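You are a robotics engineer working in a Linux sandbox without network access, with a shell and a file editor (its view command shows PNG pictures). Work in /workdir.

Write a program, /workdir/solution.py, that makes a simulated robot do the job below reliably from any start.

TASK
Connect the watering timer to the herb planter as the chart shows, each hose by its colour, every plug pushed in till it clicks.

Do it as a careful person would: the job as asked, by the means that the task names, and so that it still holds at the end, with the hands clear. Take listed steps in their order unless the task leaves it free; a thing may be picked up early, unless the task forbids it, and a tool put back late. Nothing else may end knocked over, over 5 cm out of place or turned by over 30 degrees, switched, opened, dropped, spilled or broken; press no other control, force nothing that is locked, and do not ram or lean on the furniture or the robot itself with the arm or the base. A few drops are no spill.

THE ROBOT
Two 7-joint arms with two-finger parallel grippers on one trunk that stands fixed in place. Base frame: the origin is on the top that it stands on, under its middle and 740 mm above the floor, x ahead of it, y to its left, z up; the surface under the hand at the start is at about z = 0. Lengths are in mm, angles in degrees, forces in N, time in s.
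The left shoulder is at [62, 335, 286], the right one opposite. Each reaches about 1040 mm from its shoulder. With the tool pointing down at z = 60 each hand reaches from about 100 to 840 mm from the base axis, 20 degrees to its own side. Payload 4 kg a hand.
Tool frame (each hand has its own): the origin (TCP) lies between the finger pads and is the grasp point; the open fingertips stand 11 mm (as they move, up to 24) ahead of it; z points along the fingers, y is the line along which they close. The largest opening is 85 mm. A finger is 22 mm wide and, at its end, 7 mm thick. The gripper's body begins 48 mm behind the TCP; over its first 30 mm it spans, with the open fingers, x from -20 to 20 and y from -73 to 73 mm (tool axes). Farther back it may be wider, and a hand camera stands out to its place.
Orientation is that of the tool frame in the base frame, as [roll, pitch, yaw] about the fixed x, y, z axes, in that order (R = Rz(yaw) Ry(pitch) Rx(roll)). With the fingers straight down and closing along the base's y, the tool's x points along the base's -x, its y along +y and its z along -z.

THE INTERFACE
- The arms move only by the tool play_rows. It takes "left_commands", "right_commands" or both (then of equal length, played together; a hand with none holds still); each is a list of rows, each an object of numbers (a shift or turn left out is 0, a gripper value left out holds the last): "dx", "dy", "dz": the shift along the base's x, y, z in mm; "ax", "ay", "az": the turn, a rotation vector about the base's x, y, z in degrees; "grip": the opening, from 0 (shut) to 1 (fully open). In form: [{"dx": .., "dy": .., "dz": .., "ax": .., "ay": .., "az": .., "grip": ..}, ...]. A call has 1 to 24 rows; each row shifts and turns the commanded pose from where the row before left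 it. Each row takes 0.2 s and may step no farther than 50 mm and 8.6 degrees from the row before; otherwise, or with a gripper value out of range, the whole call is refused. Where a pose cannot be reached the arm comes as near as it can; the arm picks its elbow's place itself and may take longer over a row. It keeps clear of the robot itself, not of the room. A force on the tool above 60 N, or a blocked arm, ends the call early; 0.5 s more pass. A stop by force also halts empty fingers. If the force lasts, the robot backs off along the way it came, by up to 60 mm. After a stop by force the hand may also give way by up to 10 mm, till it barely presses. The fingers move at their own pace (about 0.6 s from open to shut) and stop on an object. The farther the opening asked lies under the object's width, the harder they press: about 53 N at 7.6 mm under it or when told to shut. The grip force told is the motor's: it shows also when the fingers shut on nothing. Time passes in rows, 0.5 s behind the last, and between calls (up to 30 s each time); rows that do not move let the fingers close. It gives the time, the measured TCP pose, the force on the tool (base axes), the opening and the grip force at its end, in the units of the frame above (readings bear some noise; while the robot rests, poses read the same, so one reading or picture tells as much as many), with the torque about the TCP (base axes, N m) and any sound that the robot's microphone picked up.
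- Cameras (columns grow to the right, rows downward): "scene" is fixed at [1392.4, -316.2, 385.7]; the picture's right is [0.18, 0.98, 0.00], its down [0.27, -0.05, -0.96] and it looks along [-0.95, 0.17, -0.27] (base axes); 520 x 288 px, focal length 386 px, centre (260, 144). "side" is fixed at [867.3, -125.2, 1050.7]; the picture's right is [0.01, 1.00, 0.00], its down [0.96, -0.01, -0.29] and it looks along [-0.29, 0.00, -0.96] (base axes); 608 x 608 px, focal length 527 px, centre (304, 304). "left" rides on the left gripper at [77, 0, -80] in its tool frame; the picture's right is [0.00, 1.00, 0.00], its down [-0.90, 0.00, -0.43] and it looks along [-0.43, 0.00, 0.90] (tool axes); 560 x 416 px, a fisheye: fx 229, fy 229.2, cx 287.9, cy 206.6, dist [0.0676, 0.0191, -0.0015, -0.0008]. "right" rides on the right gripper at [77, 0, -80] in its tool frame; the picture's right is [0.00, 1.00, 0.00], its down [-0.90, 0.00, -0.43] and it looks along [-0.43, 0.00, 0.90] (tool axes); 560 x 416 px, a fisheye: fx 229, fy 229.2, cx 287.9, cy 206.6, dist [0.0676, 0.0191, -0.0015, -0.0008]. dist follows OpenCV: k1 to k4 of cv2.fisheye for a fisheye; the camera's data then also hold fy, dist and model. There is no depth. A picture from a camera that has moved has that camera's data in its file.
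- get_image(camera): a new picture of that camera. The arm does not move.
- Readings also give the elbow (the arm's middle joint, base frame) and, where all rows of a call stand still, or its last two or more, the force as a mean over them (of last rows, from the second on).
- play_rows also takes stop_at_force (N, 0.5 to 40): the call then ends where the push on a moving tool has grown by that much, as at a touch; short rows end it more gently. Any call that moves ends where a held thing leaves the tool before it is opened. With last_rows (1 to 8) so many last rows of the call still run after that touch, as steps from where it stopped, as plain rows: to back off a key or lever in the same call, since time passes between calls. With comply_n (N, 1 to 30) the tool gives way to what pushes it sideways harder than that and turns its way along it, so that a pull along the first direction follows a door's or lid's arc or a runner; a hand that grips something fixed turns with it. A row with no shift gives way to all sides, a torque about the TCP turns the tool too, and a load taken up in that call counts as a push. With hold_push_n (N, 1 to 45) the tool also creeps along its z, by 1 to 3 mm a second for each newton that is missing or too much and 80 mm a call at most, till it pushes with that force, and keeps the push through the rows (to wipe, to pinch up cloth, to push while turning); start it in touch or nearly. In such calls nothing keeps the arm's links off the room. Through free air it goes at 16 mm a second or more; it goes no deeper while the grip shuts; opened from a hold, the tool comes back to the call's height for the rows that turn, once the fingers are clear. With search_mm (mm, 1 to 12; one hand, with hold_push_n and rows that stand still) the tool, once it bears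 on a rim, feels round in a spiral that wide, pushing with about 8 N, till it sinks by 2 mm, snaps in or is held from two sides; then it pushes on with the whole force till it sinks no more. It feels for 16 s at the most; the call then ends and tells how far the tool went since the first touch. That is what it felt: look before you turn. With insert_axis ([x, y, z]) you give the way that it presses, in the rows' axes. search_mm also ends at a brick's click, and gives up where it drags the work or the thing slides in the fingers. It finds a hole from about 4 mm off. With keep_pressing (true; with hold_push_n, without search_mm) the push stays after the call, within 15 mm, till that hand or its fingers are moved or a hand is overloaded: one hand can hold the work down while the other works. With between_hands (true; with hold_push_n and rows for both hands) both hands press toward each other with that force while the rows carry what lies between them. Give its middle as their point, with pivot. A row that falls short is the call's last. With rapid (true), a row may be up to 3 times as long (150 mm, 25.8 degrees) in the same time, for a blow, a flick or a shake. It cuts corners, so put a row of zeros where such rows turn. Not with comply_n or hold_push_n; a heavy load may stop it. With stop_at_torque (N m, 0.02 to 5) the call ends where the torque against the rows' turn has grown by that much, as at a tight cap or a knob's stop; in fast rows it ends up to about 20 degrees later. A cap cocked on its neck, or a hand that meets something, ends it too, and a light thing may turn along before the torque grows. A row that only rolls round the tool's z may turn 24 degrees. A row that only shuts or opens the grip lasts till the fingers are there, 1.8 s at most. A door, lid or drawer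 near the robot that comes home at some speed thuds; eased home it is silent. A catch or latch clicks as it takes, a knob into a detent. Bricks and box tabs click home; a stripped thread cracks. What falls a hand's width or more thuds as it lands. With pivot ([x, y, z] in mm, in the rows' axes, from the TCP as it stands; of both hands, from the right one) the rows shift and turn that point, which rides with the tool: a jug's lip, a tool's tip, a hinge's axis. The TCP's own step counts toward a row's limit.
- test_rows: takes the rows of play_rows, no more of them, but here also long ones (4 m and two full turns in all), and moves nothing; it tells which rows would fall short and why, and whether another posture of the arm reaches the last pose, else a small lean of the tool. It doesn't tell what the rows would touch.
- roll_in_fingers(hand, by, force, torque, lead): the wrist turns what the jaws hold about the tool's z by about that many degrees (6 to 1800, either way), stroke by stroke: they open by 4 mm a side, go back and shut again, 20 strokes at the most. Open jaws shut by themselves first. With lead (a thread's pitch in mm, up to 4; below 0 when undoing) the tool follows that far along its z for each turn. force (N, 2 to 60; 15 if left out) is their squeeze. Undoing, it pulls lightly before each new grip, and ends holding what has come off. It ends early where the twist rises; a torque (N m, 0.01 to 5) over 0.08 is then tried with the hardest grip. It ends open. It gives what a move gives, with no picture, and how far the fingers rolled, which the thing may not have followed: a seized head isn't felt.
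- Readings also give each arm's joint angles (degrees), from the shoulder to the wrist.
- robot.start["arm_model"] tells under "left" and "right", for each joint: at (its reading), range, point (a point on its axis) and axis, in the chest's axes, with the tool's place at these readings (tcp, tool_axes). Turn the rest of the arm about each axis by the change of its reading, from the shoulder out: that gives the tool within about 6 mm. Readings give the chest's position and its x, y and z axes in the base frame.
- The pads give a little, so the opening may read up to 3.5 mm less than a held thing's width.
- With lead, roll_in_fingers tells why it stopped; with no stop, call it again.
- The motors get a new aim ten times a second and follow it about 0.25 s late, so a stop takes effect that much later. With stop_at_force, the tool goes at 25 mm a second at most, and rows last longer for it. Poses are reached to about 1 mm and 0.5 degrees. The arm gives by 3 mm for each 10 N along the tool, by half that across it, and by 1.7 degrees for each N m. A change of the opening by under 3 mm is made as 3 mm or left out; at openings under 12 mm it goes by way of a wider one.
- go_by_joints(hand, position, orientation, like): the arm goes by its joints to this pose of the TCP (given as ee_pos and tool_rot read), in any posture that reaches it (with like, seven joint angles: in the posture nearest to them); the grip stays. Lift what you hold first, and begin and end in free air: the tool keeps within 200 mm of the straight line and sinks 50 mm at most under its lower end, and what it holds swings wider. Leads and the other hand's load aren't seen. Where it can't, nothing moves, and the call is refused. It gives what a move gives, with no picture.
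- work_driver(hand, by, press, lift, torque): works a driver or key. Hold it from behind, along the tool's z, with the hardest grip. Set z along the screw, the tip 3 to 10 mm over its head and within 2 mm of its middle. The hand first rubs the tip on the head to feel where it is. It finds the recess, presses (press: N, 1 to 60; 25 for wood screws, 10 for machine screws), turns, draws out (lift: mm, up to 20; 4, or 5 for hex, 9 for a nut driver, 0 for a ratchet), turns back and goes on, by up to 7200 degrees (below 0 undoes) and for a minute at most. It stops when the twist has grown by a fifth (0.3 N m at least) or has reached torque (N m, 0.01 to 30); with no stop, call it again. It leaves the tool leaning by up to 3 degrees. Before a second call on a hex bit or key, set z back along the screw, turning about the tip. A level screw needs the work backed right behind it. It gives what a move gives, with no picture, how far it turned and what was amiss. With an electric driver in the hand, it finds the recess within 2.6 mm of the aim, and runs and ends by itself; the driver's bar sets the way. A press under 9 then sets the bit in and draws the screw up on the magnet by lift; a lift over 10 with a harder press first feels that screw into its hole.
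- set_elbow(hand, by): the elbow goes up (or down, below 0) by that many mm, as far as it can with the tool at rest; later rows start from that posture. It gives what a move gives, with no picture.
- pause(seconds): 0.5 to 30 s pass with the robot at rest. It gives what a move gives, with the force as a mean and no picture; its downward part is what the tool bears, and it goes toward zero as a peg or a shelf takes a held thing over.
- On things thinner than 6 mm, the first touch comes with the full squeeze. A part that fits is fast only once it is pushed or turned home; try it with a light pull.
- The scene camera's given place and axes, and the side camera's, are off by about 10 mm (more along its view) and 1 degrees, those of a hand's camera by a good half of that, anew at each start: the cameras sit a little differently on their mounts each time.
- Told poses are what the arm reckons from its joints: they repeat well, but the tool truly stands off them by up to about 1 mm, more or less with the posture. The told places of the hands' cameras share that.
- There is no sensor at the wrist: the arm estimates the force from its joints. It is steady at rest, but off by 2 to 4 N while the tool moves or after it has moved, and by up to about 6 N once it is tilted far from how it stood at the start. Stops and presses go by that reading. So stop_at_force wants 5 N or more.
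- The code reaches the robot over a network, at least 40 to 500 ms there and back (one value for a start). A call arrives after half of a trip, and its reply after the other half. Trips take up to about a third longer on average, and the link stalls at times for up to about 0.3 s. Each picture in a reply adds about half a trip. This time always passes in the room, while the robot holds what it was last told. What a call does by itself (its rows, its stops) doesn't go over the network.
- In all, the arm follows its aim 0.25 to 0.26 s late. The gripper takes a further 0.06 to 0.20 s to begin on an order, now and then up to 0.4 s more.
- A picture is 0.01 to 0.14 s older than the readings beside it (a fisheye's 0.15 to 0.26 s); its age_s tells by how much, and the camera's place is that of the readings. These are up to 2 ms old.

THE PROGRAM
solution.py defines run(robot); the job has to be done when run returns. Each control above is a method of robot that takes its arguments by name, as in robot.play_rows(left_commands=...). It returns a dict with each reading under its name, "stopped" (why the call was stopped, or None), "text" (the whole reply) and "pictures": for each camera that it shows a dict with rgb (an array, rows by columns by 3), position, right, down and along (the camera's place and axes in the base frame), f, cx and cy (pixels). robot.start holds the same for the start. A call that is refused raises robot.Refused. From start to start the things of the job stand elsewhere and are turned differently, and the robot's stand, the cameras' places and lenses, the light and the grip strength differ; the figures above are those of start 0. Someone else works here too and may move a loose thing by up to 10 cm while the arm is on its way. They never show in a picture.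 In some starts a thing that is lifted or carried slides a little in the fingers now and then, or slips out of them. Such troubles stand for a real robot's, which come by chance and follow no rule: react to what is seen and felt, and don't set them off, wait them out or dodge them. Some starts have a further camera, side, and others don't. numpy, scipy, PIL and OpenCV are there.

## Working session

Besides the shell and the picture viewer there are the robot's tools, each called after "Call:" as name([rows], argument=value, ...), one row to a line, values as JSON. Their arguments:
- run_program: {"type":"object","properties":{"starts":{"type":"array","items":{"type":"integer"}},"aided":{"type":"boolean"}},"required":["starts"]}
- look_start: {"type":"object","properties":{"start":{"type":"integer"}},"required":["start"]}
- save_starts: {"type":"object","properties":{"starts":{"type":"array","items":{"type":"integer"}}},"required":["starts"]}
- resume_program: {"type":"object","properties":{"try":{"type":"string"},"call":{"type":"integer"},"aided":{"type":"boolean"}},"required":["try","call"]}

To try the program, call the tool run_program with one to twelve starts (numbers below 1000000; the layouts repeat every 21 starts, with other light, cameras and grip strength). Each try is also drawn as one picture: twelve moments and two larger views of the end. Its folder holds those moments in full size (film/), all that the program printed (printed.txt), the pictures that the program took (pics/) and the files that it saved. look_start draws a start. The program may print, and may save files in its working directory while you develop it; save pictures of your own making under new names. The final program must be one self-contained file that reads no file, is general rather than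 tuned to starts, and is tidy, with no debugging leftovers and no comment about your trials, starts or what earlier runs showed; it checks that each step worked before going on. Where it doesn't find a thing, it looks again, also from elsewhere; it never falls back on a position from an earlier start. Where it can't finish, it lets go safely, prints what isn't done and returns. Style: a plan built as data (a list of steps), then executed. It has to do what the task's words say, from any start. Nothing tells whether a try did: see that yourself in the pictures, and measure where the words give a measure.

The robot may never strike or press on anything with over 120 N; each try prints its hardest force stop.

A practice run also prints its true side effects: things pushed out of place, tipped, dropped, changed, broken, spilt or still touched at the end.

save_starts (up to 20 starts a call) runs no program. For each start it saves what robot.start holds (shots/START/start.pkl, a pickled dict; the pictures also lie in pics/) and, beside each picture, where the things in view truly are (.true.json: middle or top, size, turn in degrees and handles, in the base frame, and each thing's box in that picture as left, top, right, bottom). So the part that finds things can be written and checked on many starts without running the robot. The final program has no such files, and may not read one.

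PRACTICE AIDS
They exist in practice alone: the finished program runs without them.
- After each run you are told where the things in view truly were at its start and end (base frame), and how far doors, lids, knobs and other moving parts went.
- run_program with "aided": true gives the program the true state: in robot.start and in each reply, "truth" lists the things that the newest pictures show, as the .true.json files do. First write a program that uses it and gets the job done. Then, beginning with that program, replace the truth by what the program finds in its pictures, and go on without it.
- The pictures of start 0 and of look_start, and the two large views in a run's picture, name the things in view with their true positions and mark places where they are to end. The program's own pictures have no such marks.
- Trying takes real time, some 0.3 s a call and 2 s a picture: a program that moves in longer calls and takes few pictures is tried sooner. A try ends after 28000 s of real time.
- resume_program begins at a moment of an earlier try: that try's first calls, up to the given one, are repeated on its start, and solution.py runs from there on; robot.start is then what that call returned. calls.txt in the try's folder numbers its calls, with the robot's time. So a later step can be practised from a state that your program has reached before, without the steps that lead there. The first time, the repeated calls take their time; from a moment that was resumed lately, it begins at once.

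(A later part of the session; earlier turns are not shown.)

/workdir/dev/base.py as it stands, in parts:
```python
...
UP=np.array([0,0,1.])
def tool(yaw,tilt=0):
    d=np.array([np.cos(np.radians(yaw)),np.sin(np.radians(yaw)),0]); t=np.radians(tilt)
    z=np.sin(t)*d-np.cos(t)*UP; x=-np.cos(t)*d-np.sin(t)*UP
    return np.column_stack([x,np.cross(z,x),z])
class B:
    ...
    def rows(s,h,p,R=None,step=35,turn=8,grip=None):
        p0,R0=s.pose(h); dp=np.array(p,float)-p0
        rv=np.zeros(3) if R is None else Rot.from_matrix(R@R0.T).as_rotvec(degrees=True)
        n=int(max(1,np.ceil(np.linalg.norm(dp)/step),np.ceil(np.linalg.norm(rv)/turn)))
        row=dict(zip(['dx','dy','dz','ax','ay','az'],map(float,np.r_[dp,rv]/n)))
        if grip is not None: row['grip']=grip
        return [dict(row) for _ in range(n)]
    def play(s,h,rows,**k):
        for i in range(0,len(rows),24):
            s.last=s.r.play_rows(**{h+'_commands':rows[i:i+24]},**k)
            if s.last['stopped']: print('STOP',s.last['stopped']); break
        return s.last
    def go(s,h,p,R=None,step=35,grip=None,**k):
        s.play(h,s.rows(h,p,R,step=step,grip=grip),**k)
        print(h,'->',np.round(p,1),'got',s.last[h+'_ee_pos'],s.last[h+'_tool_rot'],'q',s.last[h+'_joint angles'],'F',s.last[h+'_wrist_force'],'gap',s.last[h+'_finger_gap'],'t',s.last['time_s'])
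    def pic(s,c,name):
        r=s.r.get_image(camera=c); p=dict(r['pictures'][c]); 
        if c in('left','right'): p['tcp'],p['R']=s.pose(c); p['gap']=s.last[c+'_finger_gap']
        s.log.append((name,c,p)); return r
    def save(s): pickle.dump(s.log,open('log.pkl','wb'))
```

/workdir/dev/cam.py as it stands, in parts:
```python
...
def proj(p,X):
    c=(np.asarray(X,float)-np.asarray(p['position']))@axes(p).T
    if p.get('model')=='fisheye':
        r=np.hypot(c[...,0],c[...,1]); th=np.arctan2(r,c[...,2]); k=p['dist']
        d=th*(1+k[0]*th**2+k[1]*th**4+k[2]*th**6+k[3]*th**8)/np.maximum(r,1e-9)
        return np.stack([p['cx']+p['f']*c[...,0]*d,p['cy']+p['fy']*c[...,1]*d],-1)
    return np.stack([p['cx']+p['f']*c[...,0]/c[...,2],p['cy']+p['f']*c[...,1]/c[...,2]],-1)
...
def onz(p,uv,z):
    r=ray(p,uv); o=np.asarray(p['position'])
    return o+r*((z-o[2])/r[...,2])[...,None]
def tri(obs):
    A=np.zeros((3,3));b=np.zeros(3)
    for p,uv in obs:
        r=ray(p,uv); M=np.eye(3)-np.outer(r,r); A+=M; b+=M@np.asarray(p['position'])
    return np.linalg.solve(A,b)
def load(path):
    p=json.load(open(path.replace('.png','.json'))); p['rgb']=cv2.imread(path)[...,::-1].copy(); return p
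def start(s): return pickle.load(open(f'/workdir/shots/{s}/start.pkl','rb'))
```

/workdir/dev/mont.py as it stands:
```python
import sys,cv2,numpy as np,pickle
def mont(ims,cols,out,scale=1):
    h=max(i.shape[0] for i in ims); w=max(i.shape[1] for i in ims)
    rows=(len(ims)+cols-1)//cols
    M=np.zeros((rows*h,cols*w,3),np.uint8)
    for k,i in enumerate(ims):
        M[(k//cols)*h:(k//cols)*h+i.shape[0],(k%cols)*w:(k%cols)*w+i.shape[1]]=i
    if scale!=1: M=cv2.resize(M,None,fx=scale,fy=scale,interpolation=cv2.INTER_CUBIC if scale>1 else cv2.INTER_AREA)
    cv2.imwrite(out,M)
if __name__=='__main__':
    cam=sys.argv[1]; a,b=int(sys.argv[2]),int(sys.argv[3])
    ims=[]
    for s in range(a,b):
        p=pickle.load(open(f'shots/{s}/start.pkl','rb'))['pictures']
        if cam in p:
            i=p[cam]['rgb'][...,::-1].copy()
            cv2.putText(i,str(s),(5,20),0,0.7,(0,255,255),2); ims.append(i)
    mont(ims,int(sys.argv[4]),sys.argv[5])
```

View /workdir/dev/a.png

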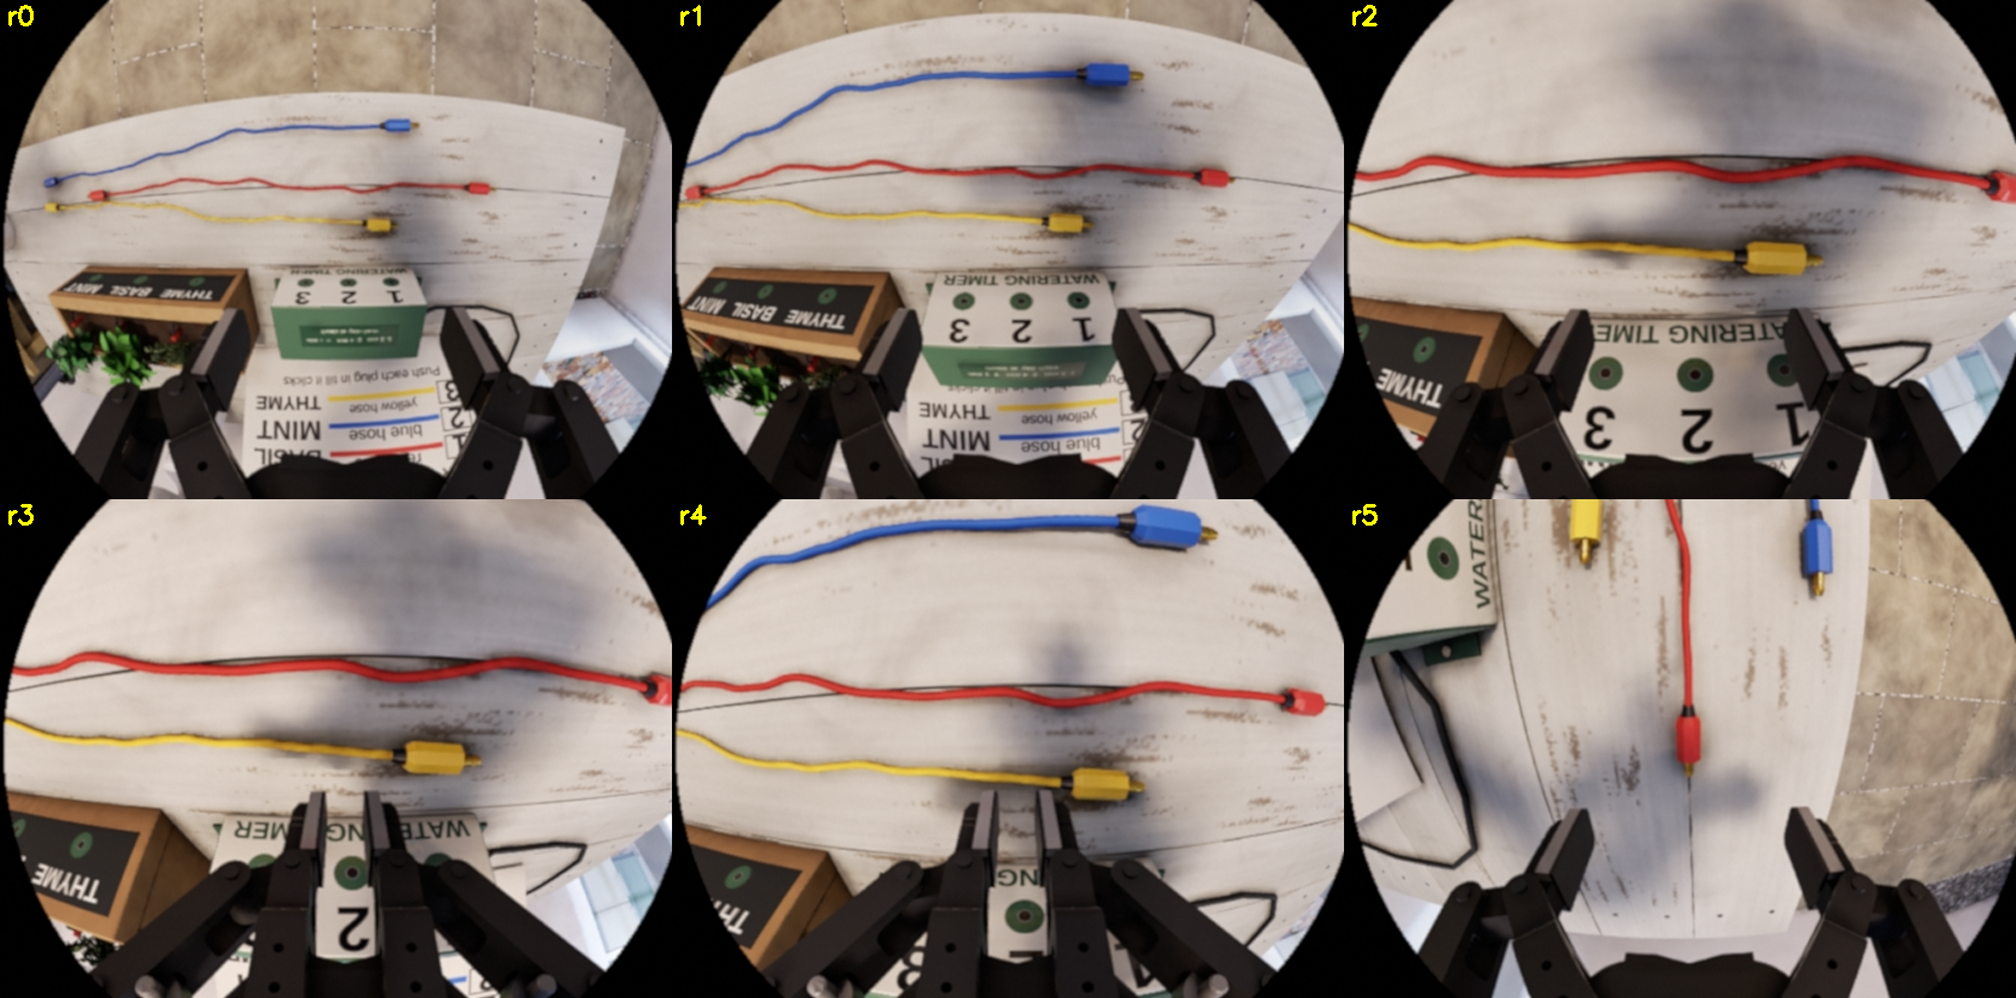

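View /workdir/dev/b.png

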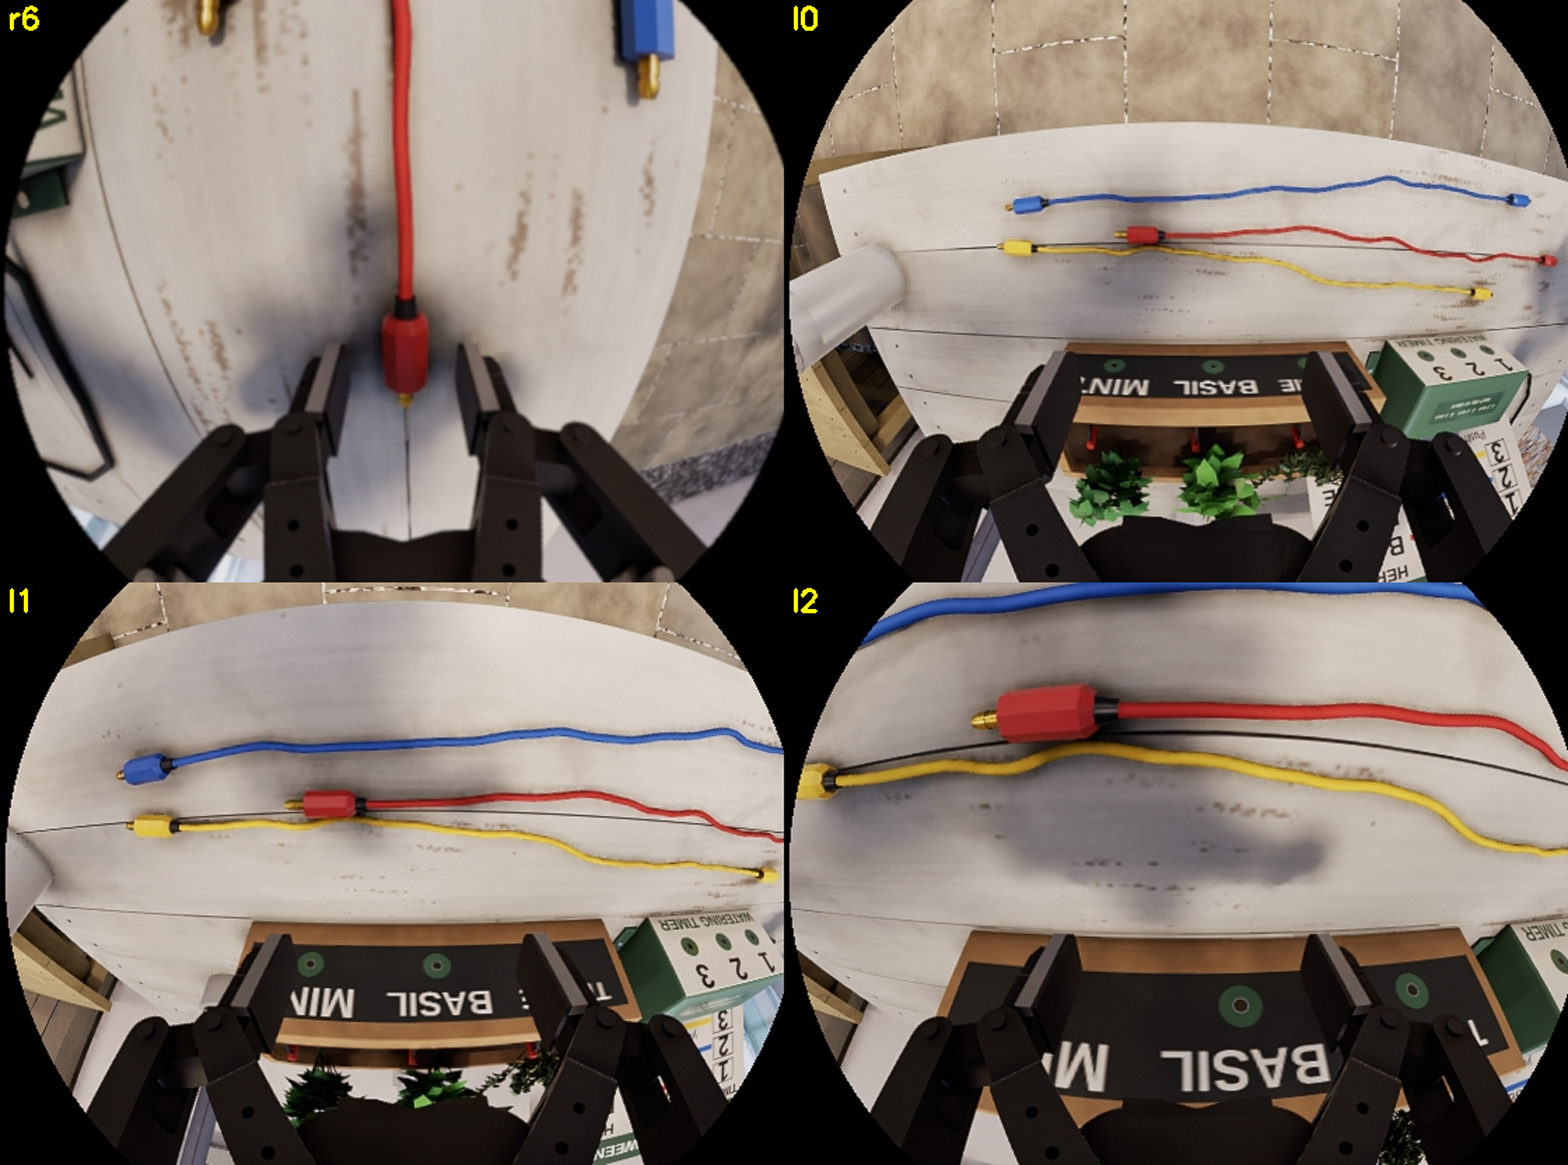

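View /workdir/runs/003_start0/film.png

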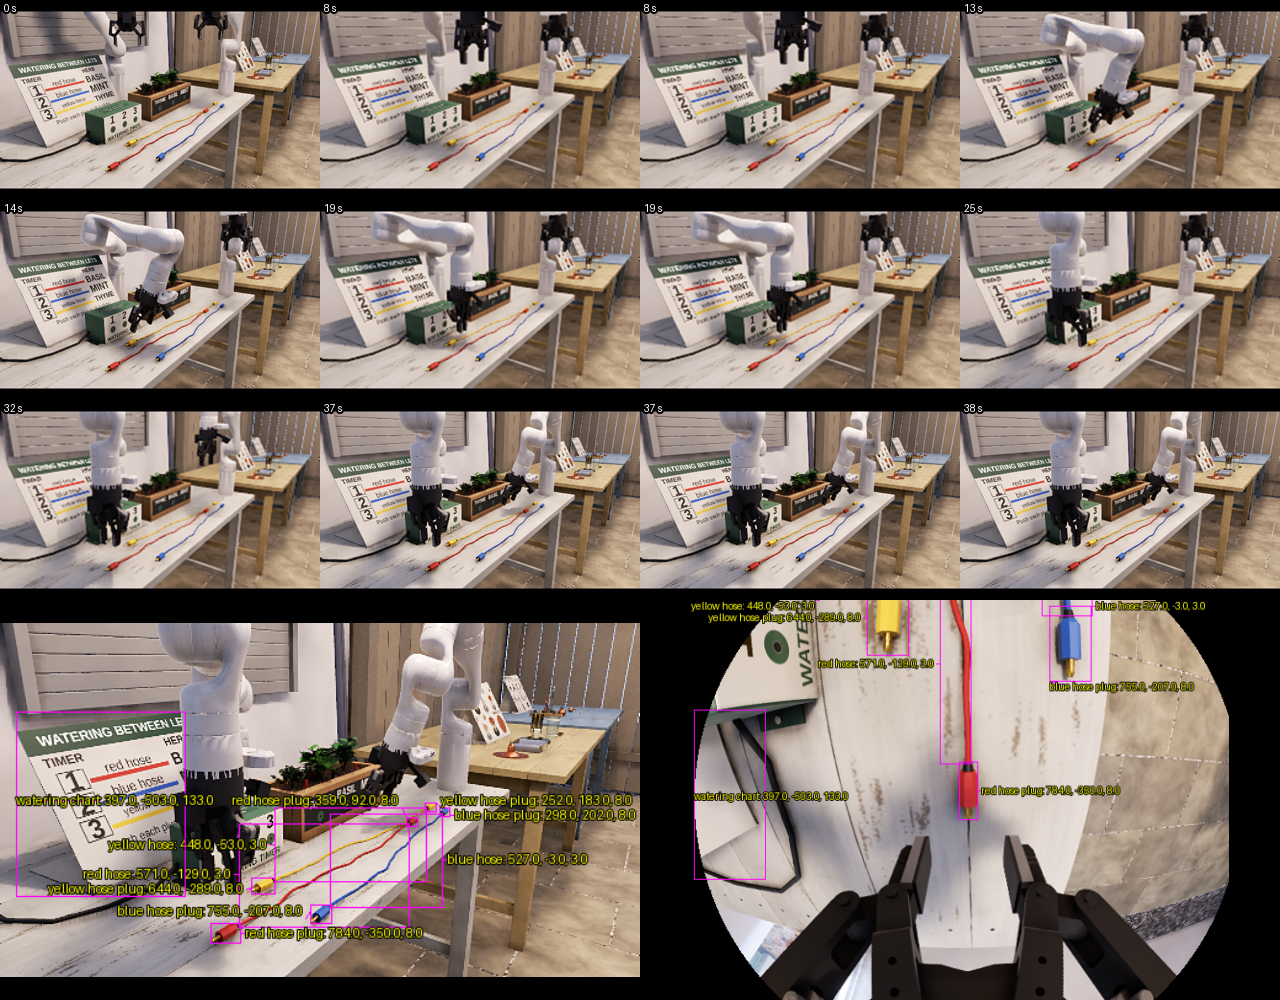

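```bash
cd /workdir/dev; python3 - <<'E'
from cam import *
from mont import mont
L={n:p for n,c,p in pickle.load(open('../runs/003_start0/log.pkl','rb')) if c in('left','right')}
def rings(p):
    im=cv2.GaussianBlur(p['rgb'].astype(np.float32),(0,0),.7)
    g=(im[...,1]-np.maximum(im[...,0],im[...,2]*.95))/(im[...,1]+15)
    m=(g>0.1).astype(np.uint8)
    cs,_=cv2.findContours(m,cv2.RETR_EXTERNAL,cv2.CHAIN_APPROX_NONE)
    out=[]
    for c in cs:
        a=cv2.contourArea(c)
        if 40<a<1500 and len(c)>8:
            e=cv2.fitEllipse(c)
            if abs(a/(np.pi*e[1][0]*e[1][1]/4)-1)<.06: out.append((e[0],e[1]))
    return out
O={}
for n,p in L.items():
    for uv,sz in rings(p):
        X=onz(p,np.array(uv),45); print(n,np.round(uv,1),np.round(sz,1),X.round(1))
        for k,c in dict(t1=(598,-332),t2=(562,-295),t3=(527,-260),p1=(378,-126),p2=(297,-45),p3=(217,35)).items():
            if np.hypot(*(X[:2]-c))<25: O.setdefault((k,n[0]),[]).append((p,uv))
for k,o in O.items():
    if len(o)>1:
        X=tri(o); print(k,len(o),X.round(1),[np.round(proj(p,X)-uv,1) for p,uv in o])
ims=[cv2.resize(L['r2']['rgb'][170:390,270:450,::-1].copy(),None,fx=4,fy=4,interpolation=cv2.INTER_CUBIC),cv2.resize(L['l2']['rgb'][50:340,110:360,::-1].copy(),None,fx=3.5,fy=3.5,interpolation=cv2.INTER_CUBIC)]
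mont(ims,2,'a.png')
E
```

```text
r1 [290.7 250.7] [ 9.4 14.7] [ 555.7 -307.1   45. ]
r1 [338.4 250. ] [10.3 15.1] [ 599.  -349.9   45. ]
r1 [128.9 246.3] [10.2 16.1] [ 386.8 -142.4   45. ]
r2 [ 66.5 290.9] [13.8 22.6] [ 370.5 -139.5   45. ]
r3 [292.7 312.5] [22.1 24.6] [ 548.1 -315.1   45. ]
r3 [ 67.3 287.9] [14.  22.6] [ 370.2 -140.    45. ]
r4 [293.3 347.2] [24.2 26.8] [ 554.3 -309.2   45. ]
r4 [ 54.7 314.4] [13.3 24.1] [ 382.3 -141.8   45. ]
r5 [81.9 48.8] [20.6 32.6] [ 599.2 -351.2   45. ]
l0 [306.1 261.6] [ 9.8 15.1] [317.5 -61.8  45. ]
l0 [235.7 260.8] [ 9.9 15.5] [240.2  16.2  45. ]
l1 [311.7 273.6] [17.6 19.4] [318.8 -62.1  45. ]
l1 [221.6 272.4] [16.7 18.8] [241.8  15.2  45. ]
l2 [325.7 302.4] [29.  31.5] [317.5 -64.4  45. ]
l2 [448.4 291.3] [20.4 27.6] [ 394.9 -141.5   45. ]
('t2', 'r') 3 [ 561.3 -301.5   51.3] [array([ 0.1, -0.1]), array([0.2, 0. ]), array([-0.3,  0.2])]
('t1', 'r') 2 [ 597.8 -351.9   43.3] [array([-0. ,  0.1]), array([0.2, 0.1])]
('p1', 'r') 4 [ 395.8 -142.9   50. ] [array([0.3, 0.1]), array([0.6, 0.1]), array([ 0.2, -0.1]), array([-1.3, -0.4])]
```

View /workdir/dev/a.png

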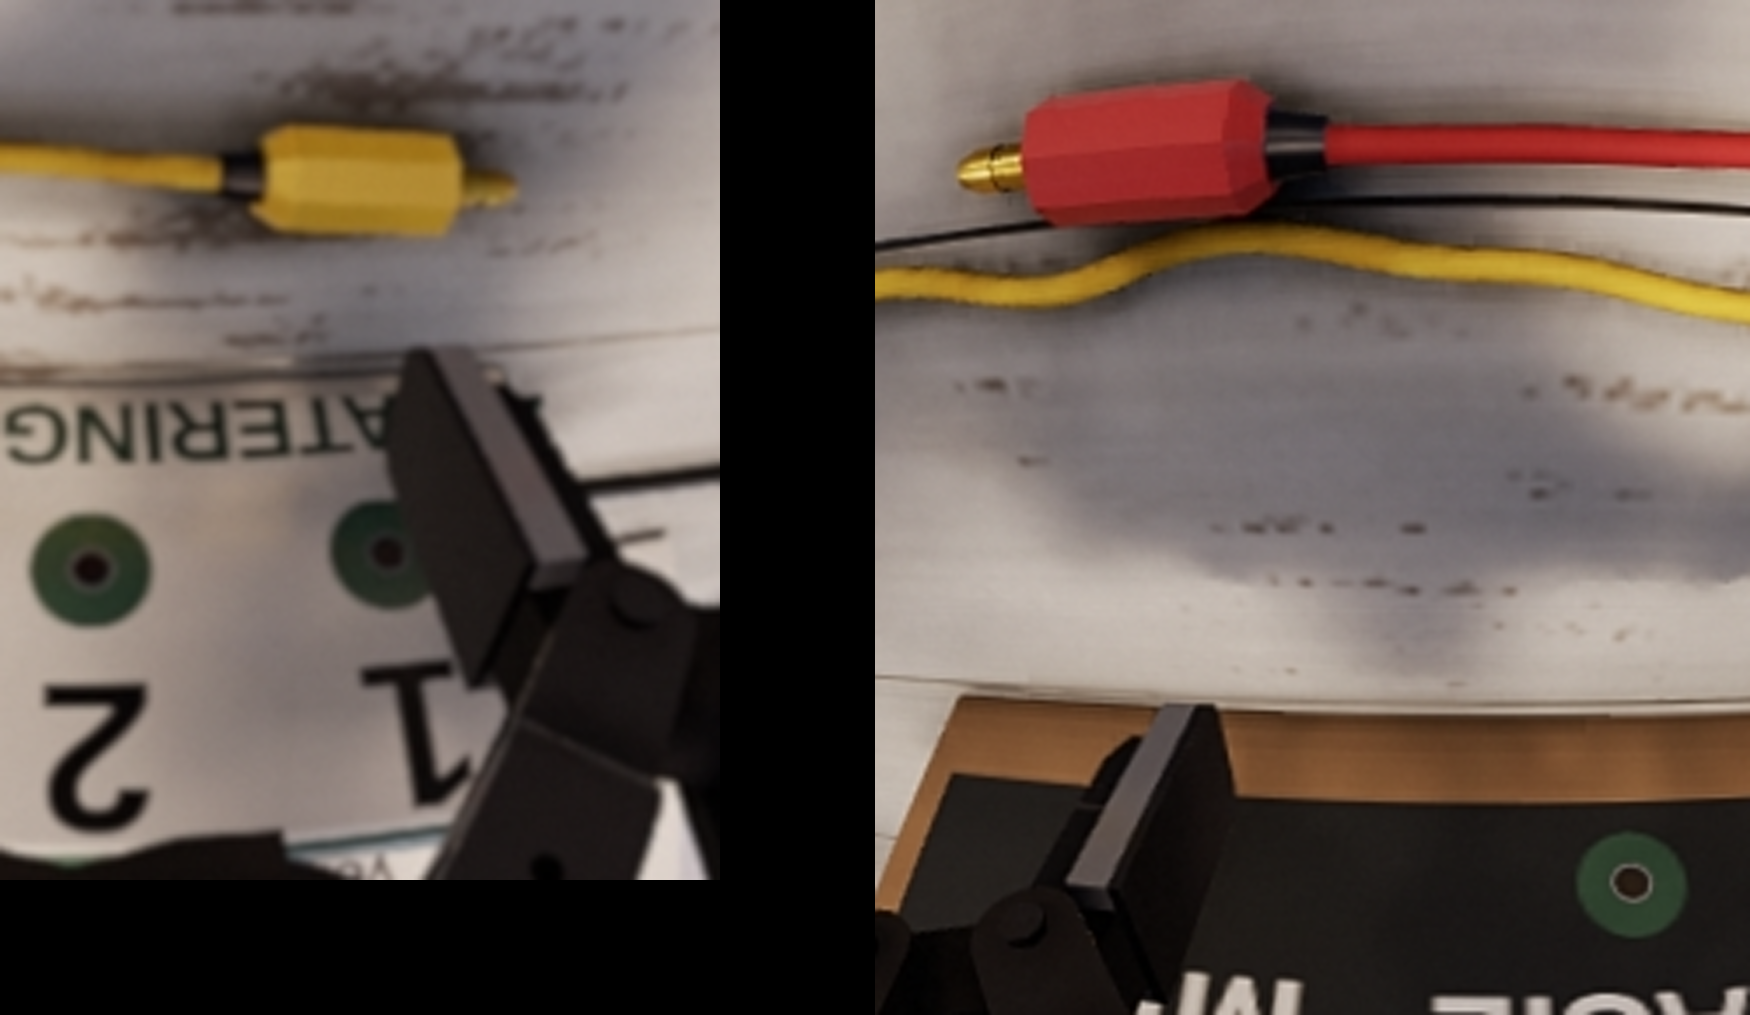

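```bash
cd /workdir/dev; cat > kin.py <<'E'
import numpy as np
from scipy.spatial.transform import Rotation as Rot
from scipy.optimize import least_squares
class Kin:
    def __init__(s,start,h):
        m=start['arm_model'][h]; s.at=np.array(m['at']); s.rng=np.array(m['range']); c=np.array(start['chest position'])
        s.pt=np.array(m['point'])+c; s.ax=np.array(m['axis']); s.ax/=np.linalg.norm(s.ax,axis=1)[:,None]
        s.tcp=np.array(m['tcp'])+c; s.R=np.array(m['tool_axes']).T
    def fk(s,q):
        R=np.eye(3); t=np.zeros(3); P=[]; A=[]
        for i in range(7):
            P.append(R@s.pt[i]+t); A.append(R@s.ax[i])
            Q=Rot.from_rotvec(s.ax[i]*np.radians(q[i]-s.at[i])).as_matrix()
            t=R@(s.pt[i]-Q@s.pt[i])+t; R=R@Q
        return R@s.tcp+t,R@s.R,np.array(P),np.array(A)
    def ik(s,p,R,q0,w=.02):
        q0=np.array(q0,float)
        def f(q):
            a,b,P,A=s.fk(q)
            return np.r_[a-p,Rot.from_matrix(b@R.T).as_rotvec(degrees=True)*3,w*(q-q0)]
        r=least_squares(f,np.clip(q0,s.rng[:,0]+1,s.rng[:,1]-1),bounds=s.rng.T)
        return r.x,np.linalg.norm(r.fun[:6]),s.fk(r.x)[2]
E
python3 - <<'E'
from kin import *; from cam import *; from base import tool
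np.set_printoptions(suppress=True,linewidth=200,precision=0)
st=start(0); K={h:Kin(st,h) for h in('left','right')}
print(K['right'].fk([169.2, -78.5, 104.1, 58.3, 73.0, 104.3, -0.4])[2], K['right'].fk([169.2, -78.5, 104.1, 58.3, 73.0, 104.3, -0.4])[0])
for s in range(0,42,1):
    if s<40: print(s,start(s)['left_joint angles'],start(s)['right_joint angles'])
n=np.array([.707,.707,0])
for name,h,S in [('t1','right',[603,-345,50]),('t3','right',[518,-259,50]),('p1','left',[396,-142,50]),('p3','left',[240,15,50]),('p1','right',[396,-142,50]),('p3','right',[240,15,50]),('t1','left',[603,-345,50]),('t3','left',[518,-259,50])]:
  for tilt in (0,10,20,30):
    for back,up in ((20,0),(100,60)):
        R=tool(-135,tilt); p=np.array(S)+n*back+[0,0,up]-R[:,2]*17
        q,e,P=K[h].ik(p,R,[0,40,0,90,0,60,0])
        print(name,h,tilt,back,q,round(e,1),'elbow',P[3])
E
```

```text
[[  60. -330.  157.]
 [  61. -325.  286.]
 [ 265. -357.  328.]
 [ 466. -394.  376.]
 [ 612. -245.  361.]
 [ 686. -170.  351.]
 [ 646. -211.  193.]] [ 612. -246.   60.]
0 [19.9, 12.5, -23.8, 85.2, 5.0, 83.4, 136.3] [117.1, -31.3, 72.7, 103.9, 29.8, 86.8, 131.1]
1 [41.9, 33.0, -0.4, 45.8, 0.2, 101.2, 138.0] [32.5, 21.6, 66.5, 83.6, -19.8, 87.5, -146.6]
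2 [19.0, 36.8, -24.1, 54.8, 14.1, 90.8, 141.6] [28.1, 25.4, 63.5, 89.8, -23.0, 79.2, -142.4]
3 [20.1, 35.2, -19.3, 55.4, 11.0, 90.9, 144.2] [-53.8, 40.8, -94.7, 97.0, 40.6, 87.8, 135.6]
4 [17.0, 36.1, -24.3, 61.0, 14.1, 85.5, 141.9] [37.6, 16.9, 76.5, 84.8, -16.4, 91.0, -142.0]
5 [25.6, 41.3, -19.8, 52.9, 12.9, 87.4, 138.7] [38.3, 11.6, 70.9, 89.8, -11.0, 86.4, -147.1]
6 [40.2, 30.6, -0.7, 52.3, 0.4, 96.9, 139.3] [107.1, -31.5, 62.0, 99.3, 27.7, 96.1, 133.9]
7 [7.5, 22.5, -32.6, 83.1, 12.2, 77.9, 139.3] [-42.2, 32.8, -85.1, 79.9, 32.9, 95.8, 141.8]
8 [44.1, 33.4, 3.9, 45.5, -2.2, 101.1, 138.8] [10.1, 15.2, 50.0, 86.0, -11.6, 84.2, -139.9]
9 [26.8, 41.4, -19.1, 46.3, 12.5, 93.9, 139.5] [6.9, 23.4, 49.2, 78.3, -17.5, 86.0, -139.0]
10 [38.4, 28.8, -1.1, 55.5, 0.6, 95.7, 140.7] [-16.7, 26.9, 29.9, 77.1, -13.2, 79.4, -133.8]
11 [33.4, 28.9, -10.3, 53.4, 5.0, 98.1, 138.3] [45.3, 22.0, 81.8, 95.7, -22.0, 81.7, -140.9]
12 [23.6, 38.0, -17.9, 53.2, 10.9, 90.2, 142.2] [4.2, 7.6, 36.0, 90.3, -4.5, 83.6, -147.9]
13 [39.5, 28.9, 0.4, 57.8, -0.2, 93.2, 140.8] [6.4, 17.5, 45.3, 79.7, -12.4, 87.7, -141.9]
14 [24.8, 39.7, -18.0, 55.1, 11.4, 86.6, 140.6] [-12.2, 18.5, 28.5, 82.6, -8.8, 81.2, -139.2]
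15 [34.9, 41.4, -0.4, 43.6, 0.3, 95.0, 144.8] [45.8, 23.0, 78.6, 92.7, -22.7, 83.1, -145.3]
16 [43.3, 34.8, 0.1, 42.6, -0.1, 102.6, 136.7] [26.9, 13.8, 62.7, 84.3, -12.3, 89.1, -144.7]
17 [26.3, 26.0, -17.0, 58.8, 7.4, 96.2, 139.1] [38.8, 24.6, 72.7, 84.9, -23.4, 87.6, -146.7]
18 [45.2, 30.7, 9.0, 55.3, -4.6, 94.3, 142.2] [112.7, -33.0, 80.9, 96.3, 32.6, 89.5, 146.1]
19 [33.6, 26.6, -6.0, 56.7, 2.7, 96.8, 141.2] [24.3, 15.8, 58.6, 90.8, -13.6, 80.9, -144.5]
20 [22.8, 38.2, -20.2, 51.3, 12.3, 92.2, 141.6] [42.4, 21.8, 75.2, 87.8, -21.1, 86.6, -147.0]
21 [39.5, 11.5, 0.5, 79.0, -0.1, 89.5, 141.0] [-37.3, 32.7, -73.6, 89.9, 31.6, 81.3, 141.2]
22 [40.5, 31.4, -0.7, 48.6, 0.4, 100.0, 139.0] [35.6, 24.5, 75.1, 88.8, -23.8, 84.9, -139.7]
23 [17.6, 36.0, -24.0, 58.2, 13.9, 88.3, 142.1] [29.4, 33.1, 70.2, 78.9, -30.9, 88.8, -142.1]
24 [24.9, 37.5, -14.7, 51.1, 8.9, 92.3, 143.7] [-53.8, 22.3, 8.2, 82.0, -3.2, 75.9, -117.8]
25 [23.2, 38.2, -18.4, 56.0, 11.3, 87.3, 141.7] [24.2, 31.5, 63.1, 76.6, -27.9, 88.0, -144.0]
26 [20.7, 36.9, -20.7, 56.7, 12.2, 88.3, 142.2] [109.5, -30.7, 63.5, 96.6, 27.4, 97.3, 134.1]
27 [30.6, 25.6, -9.4, 62.4, 4.0, 92.3, 141.0] [28.5, 15.9, 63.9, 89.3, -14.3, 83.7, -143.8]
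28 [5.5, 19.6, -32.4, 79.3, 10.4, 84.0, 142.5] [-55.4, 39.7, -95.2, 96.7, 39.5, 88.0, 137.2]
29 [31.5, 42.1, -9.8, 48.3, 6.6, 90.1, 141.2] [5.5, 9.2, 36.9, 95.6, -5.6, 77.1, -147.6]
30 [35.2, 30.4, -9.9, 52.2, 5.0, 97.6, 137.0] [31.2, 10.8, 61.8, 92.9, -9.6, 82.0, -148.5]
31 [40.9, 31.7, -0.4, 49.0, 0.2, 99.3, 138.8] [27.9, 9.2, 57.3, 97.6, -7.8, 77.4, -149.3]
32 [41.2, 32.5, -1.6, 49.4, 0.9, 97.9, 137.5] [32.7, 22.2, 66.6, 84.9, -20.4, 86.1, -146.4]
33 [18.0, 39.9, -56.6, 53.8, 32.8, 99.6, 118.9] [12.2, 15.3, 49.9, 89.6, -11.8, 80.4, -141.4]
34 [28.9, 24.5, -10.5, 62.8, 4.3, 93.0, 141.9] [37.4, 28.0, 77.1, 86.2, -27.4, 87.4, -140.6]
35 [34.1, 29.4, -10.0, 54.4, 4.9, 96.5, 137.7] [5.2, 8.3, 36.6, 92.7, -4.9, 80.7, -147.7]
36 [38.1, 28.4, -1.4, 58.3, 0.6, 93.3, 140.7] [25.4, 15.0, 60.4, 94.5, -13.3, 78.2, -143.2]
37 [36.2, 26.6, -1.6, 59.5, 0.7, 93.9, 142.4] [33.3, 12.2, 66.4, 90.3, -11.2, 84.7, -146.4]
38 [17.1, 36.8, -24.7, 61.9, 14.5, 84.2, 141.2] [31.1, 29.4, 65.1, 87.9, -26.9, 79.9, -144.0]
39 [33.7, 40.1, -0.9, 44.9, 0.5, 95.0, 145.7] [32.2, 21.4, 66.5, 83.2, -19.5, 88.0, -146.7]
t1 right 0 20 [ -7.  48. -12.  80.  11.  53.  37.] 0.0 elbow [ 370. -371.  567.]
t1 right 0 100 [ 1. 51. -9. 61.  8. 68. 35.] 0.0 elbow [ 386. -330.  551.]
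t1 right 10 20 [ 0. 53. -6. 70. 13. 66. 34.] 0.0 elbow [ 395. -333.  540.]
t1 right 10 100 [ 7. 58. -4. 46.  9. 84. 34.] 0.0 elbow [ 415. -293.  509.]
t1 right 20 20 [ 6. 59. -2. 58. 14. 79. 33.] 0.0 elbow [ 420. -298.  501.]
t1 right 20 100 [ 11.  69.   2.  25.  10. 103.  35.] 0.1 elbow [ 445. -259.  439.]
t1 right 30 20 [10. 68.  2. 44. 15. 94. 34.] 0.0 elbow [ 444. -267.  446.]
t1 right 30 100 [ 14.  78.  18.   6.   0. 117.  39.] 12.2 elbow [ 461. -234.  368.]
t3 right 0 20 [  2.  41. -12.  98.  12.  43.  25.] 0.0 elbow [ 333. -326.  606.]
t3 right 0 100 [  9.  42. -11.  80.   9.  59.  23.] 0.0 elbow [ 340. -293.  598.]
t3 right 10 20 [ 9. 45. -9. 88. 13. 57. 22.] 0.0 elbow [ 356. -291.  582.]
t3 right 10 100 [14. 49. -7. 67. 10. 74. 22.] 0.0 elbow [ 367. -259.  565.]
t3 right 20 20 [14. 51. -6. 77. 14. 71. 20.] 0.0 elbow [ 380. -259.  549.]
t3 right 20 100 [18. 56. -4. 53. 11. 89. 22.] 0.0 elbow [ 394. -225.  519.]
t3 right 30 20 [17. 59. -3. 65. 15. 84. 20.] 0.0 elbow [ 404. -227.  505.]
t3 right 30 100 [ 22.  66.   1.  35.  11. 106.  24.] 0.0 elbow [ 420. -192.  454.]
p1 left 0 20 [ 60.  50.  14.  76. -13.  55. -88.] 0.0 elbow [227.  54. 556.]
p1 left 0 100 [ 51.  45.  12.  74.  -9.  62. -83.] 0.0 elbow [251. 104. 584.]
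p1 left 10 20 [ 51.  49.   7.  78. -19.  55. -80.] 0.0 elbow [267.  86. 559.]
p1 left 10 100 [ 42.  45.   6.  74. -16.  64. -75.] 0.0 elbow [286. 134. 582.]
p1 left 20 20 [ 42.  51.   1.  78. -25.  56. -71.] 0.0 elbow [307. 118. 552.]
p1 left 20 100 [ 34.  47.   1.  72. -22.  66. -68.] 0.0 elbow [320. 163. 571.]
p1 left 30 20 [ 33.  54.  -5.  77. -30.  58. -64.] 0.0 elbow [346. 148. 535.]
p1 left 30 100 [ 26.  51.  -4.  70. -27.  70. -63.] 0.0 elbow [354. 190. 552.]
p3 left 0 20 [ 70.  30.  18. 122. -18.  30. -84.] 0.0 elbow [137. 133. 649.]
p3 left 0 100 [ 50.  21.   8. 120.  -4.  40. -85.] 0.0 elbow [161. 219. 679.]
p3 left 10 20 [ 52.  29.   5. 124. -27.  29. -69.] 0.0 elbow [193. 170. 652.]
p3 left 10 100 [ 36.  22.   2. 119. -16.  42. -67.] 0.0 elbow [190. 241. 676.]
p3 left 20 20 [ 35.  32.  -5. 124. -35.  31. -53.] 0.0 elbow [245. 205. 643.]
p3 left 20 100 [ 25.  25.  -2. 118. -25.  47. -53.] 0.0 elbow [224. 260. 667.]
p3 left 30 20 [ 23.  37. -10. 123. -42.  36. -40.] 0.0 elbow [293. 236. 623.]
p3 left 30 100 [ 16.  30.  -5. 115. -32.  53. -42.] 0.0 elbow [263. 278. 650.]
p1 right 0 20 [ 22.  34. -12. 113.  12.  34.   4.] 0.0 elbow [ 280. -249.  635.]
p1 right 0 100 [ 24.  35. -13.  94.   9.  52.   5.] 0.0 elbow [ 282. -237.  630.]
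p1 right 10 20 [ 24.  39. -11. 102.  12.  50.   3.] 0.0 elbow [ 303. -226.  613.]
p1 right 10 100 [ 27.  42. -11.  82.   9.  67.   4.] 0.0 elbow [ 309. -207.  602.]
p1 right 20 20 [ 27.  45. -10.  91.  11.  64.   3.] 0.0 elbow [ 328. -198.  582.]
p1 right 20 100 [31. 49. -8. 70.  9. 82.  5.] 0.0 elbow [ 335. -174.  563.]
p1 right 30 20 [30. 52. -8. 80. 11. 78.  4.] 0.0 elbow [ 351. -169.  543.]
p1 right 30 100 [33. 57. -6. 56.  9. 97.  6.] 0.0 elbow [ 359. -141.  514.]
p3 right 0 20 [ 55.  34.  -9. 112.   9.  35. -25.] 0.0 elbow [ 200. -142.  635.]
p3 right 0 100 [ 51.  36. -13.  93.   9.  52. -22.] 0.0 elbow [ 218. -145.  629.]
p3 right 10 20 [ 51.  40. -13. 101.   7.  49. -21.] 0.0 elbow [ 232. -126.  610.]
p3 right 10 100 [ 50.  42. -13.  81.   6.  67. -18.] 0.0 elbow [ 244. -118.  599.]
p3 right 20 20 [ 50.  46. -13.  91.   5.  64. -19.] 0.0 elbow [ 258. -102.  578.]
p3 right 20 100 [ 51.  50. -11.  69.   4.  82. -16.] 0.0 elbow [267. -87. 560.]
p3 right 30 20 [ 50.  53. -12.  79.   3.  77. -16.] 0.0 elbow [280. -76. 538.]
p3 right 30 100 [ 51.  58. -10.  55.   1.  97. -14.] 0.0 elbow [286. -55. 510.]
t1 left 0 20 [  52.   84.  103.    2. -103.   78.  -95.] 65.2 elbow [329.   9. 326.]
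t1 left 0 100 [  47.   79.  104.    2. -103.   82.  -90.] 67.7 elbow [355.  38. 358.]
t1 left 10 20 [  48.   84.  101.    2. -110.   78.  -92.] 63.5 elbow [349.  27. 324.]
t1 left 10 100 [  43.   80.  102.    2. -112.   82.  -88.] 68.4 elbow [374.  58. 355.]
t1 left 20 20 [  44.   85.   99.    2. -119.   78.  -90.] 63.2 elbow [368.  45. 317.]
t1 left 20 100 [  39.   81.  102.    2. -121.   82.  -86.] 70.1 elbow [391.  78. 348.]
t1 left 30 20 [  41.   86.   98.    2. -128.   78.  -87.] 64.3 elbow [385.  63. 305.]
t1 left 30 100 [  36.   82.  101.    2. -131.   82.  -84.] 72.6 elbow [407.  97. 337.]
t3 left 0 20 [ 51.  82.  17.   2. -17.  94. -95.] 6.9 elbow [328.  11. 343.]
t3 left 0 100 [ 45.  77.  27.   2. -26.  98. -89.] 10.0 elbow [356.  45. 377.]
t3 left 10 20 [ 46.  82.   6.   2. -16.  94. -92.] 5.0 elbow [353.  33. 341.]
t3 left 10 100 [ 40.  77.  23.   2. -33.  98. -86.] 10.9 elbow [377.  68. 374.]
t3 left 20 20 [ 42.  84.  -1.   2. -19.  94. -89.] 4.7 elbow [375.  55. 332.]
t3 left 20 100 [ 36.  79.  22.   2. -42.  99. -84.] 12.8 elbow [397.  91. 366.]
t3 left 30 20 [ 38.  86.  -4.   2. -26.  94. -85.] 6.0 elbow [395.  77. 319.]
t3 left 30 100 [ 32.  80.  25.   2. -55.  99. -82.] 15.8 elbow [415. 114. 353.]
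```

```bash
cd /workdir; cat >> dev/base.py <<'E'
def rpy(R): return [float(x) for x in Rot.from_matrix(R).as_euler('xyz',degrees=True)]
def _go(s,h,p,R=None,step=35,grip=None,still=2,**k):
    s.play(h,s.rows(h,p,R,step=step,grip=grip)+[{}]*still,**k)
    print(h,'->',np.round(p,1),'got',s.last[h+'_ee_pos'],s.last[h+'_tool_rot'],'q',s.last[h+'_joint angles'],'el',s.last[h+'_elbow'],'F',s.last[h+'_wrist_force'],'gap',s.last[h+'_finger_gap'],'t',s.last['time_s'])
B.go=_go
def _jo(s,h,p,R,like):
    s.last=s.r.go_by_joints(hand=h,position=[float(x) for x in p],orientation=rpy(R),like=like)
    print('joints',s.last['text'])
B.jo=_jo
E
cat dev/base.py > solution.py; cat >> solution.py <<'E'
def run(robot):
    b=B(robot)
    n=np.array([.707,.707,0]); u=np.array([.707,-.707,0])
    T=np.array([561,-302,50.]); P=np.array([318,-62,50.])
    b.jo('left',[400,180,280],tool(180),[20,10,0,100,0,70,-45])
    b.jo('right',[560,-250,280],tool(-110),[10,30,0,70,0,80,50])
    for h,C in (('right',T),('left',P)):
        for k,(s,t,z,yaw,tilt,g) in enumerate([(0,60,150,-135,10,1),(0,50,50,-135,20,1),(0,40,10,-135,15,1),(-40,60,40,-85,20,1),(-20,80,60,-45,10,1),(40,60,40,-185,20,1),(20,80,60,-225,10,1),(0,30,30,-135,35,1),(0,60,20,-135,0,1)]):
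            b.go(h,C+u*s+n*t+UP*z,tool(yaw,tilt),grip=g); b.pic(h,f'{h[0]}{k}')
        b.go(h,C+n*110+UP*60,tool(-135,0))
        for g in (1,.6,.4,.2,0):
            b.play(h,[{'grip':g}]+[{}]*3); b.pic(h,f'{h[0]}g{g}'); print(b.last[h+'_finger_gap'])
        b.go(h,C+n*60+UP*200,tool(-135,0),grip=1)
    b.save()
E
```

```text
(no output)
```

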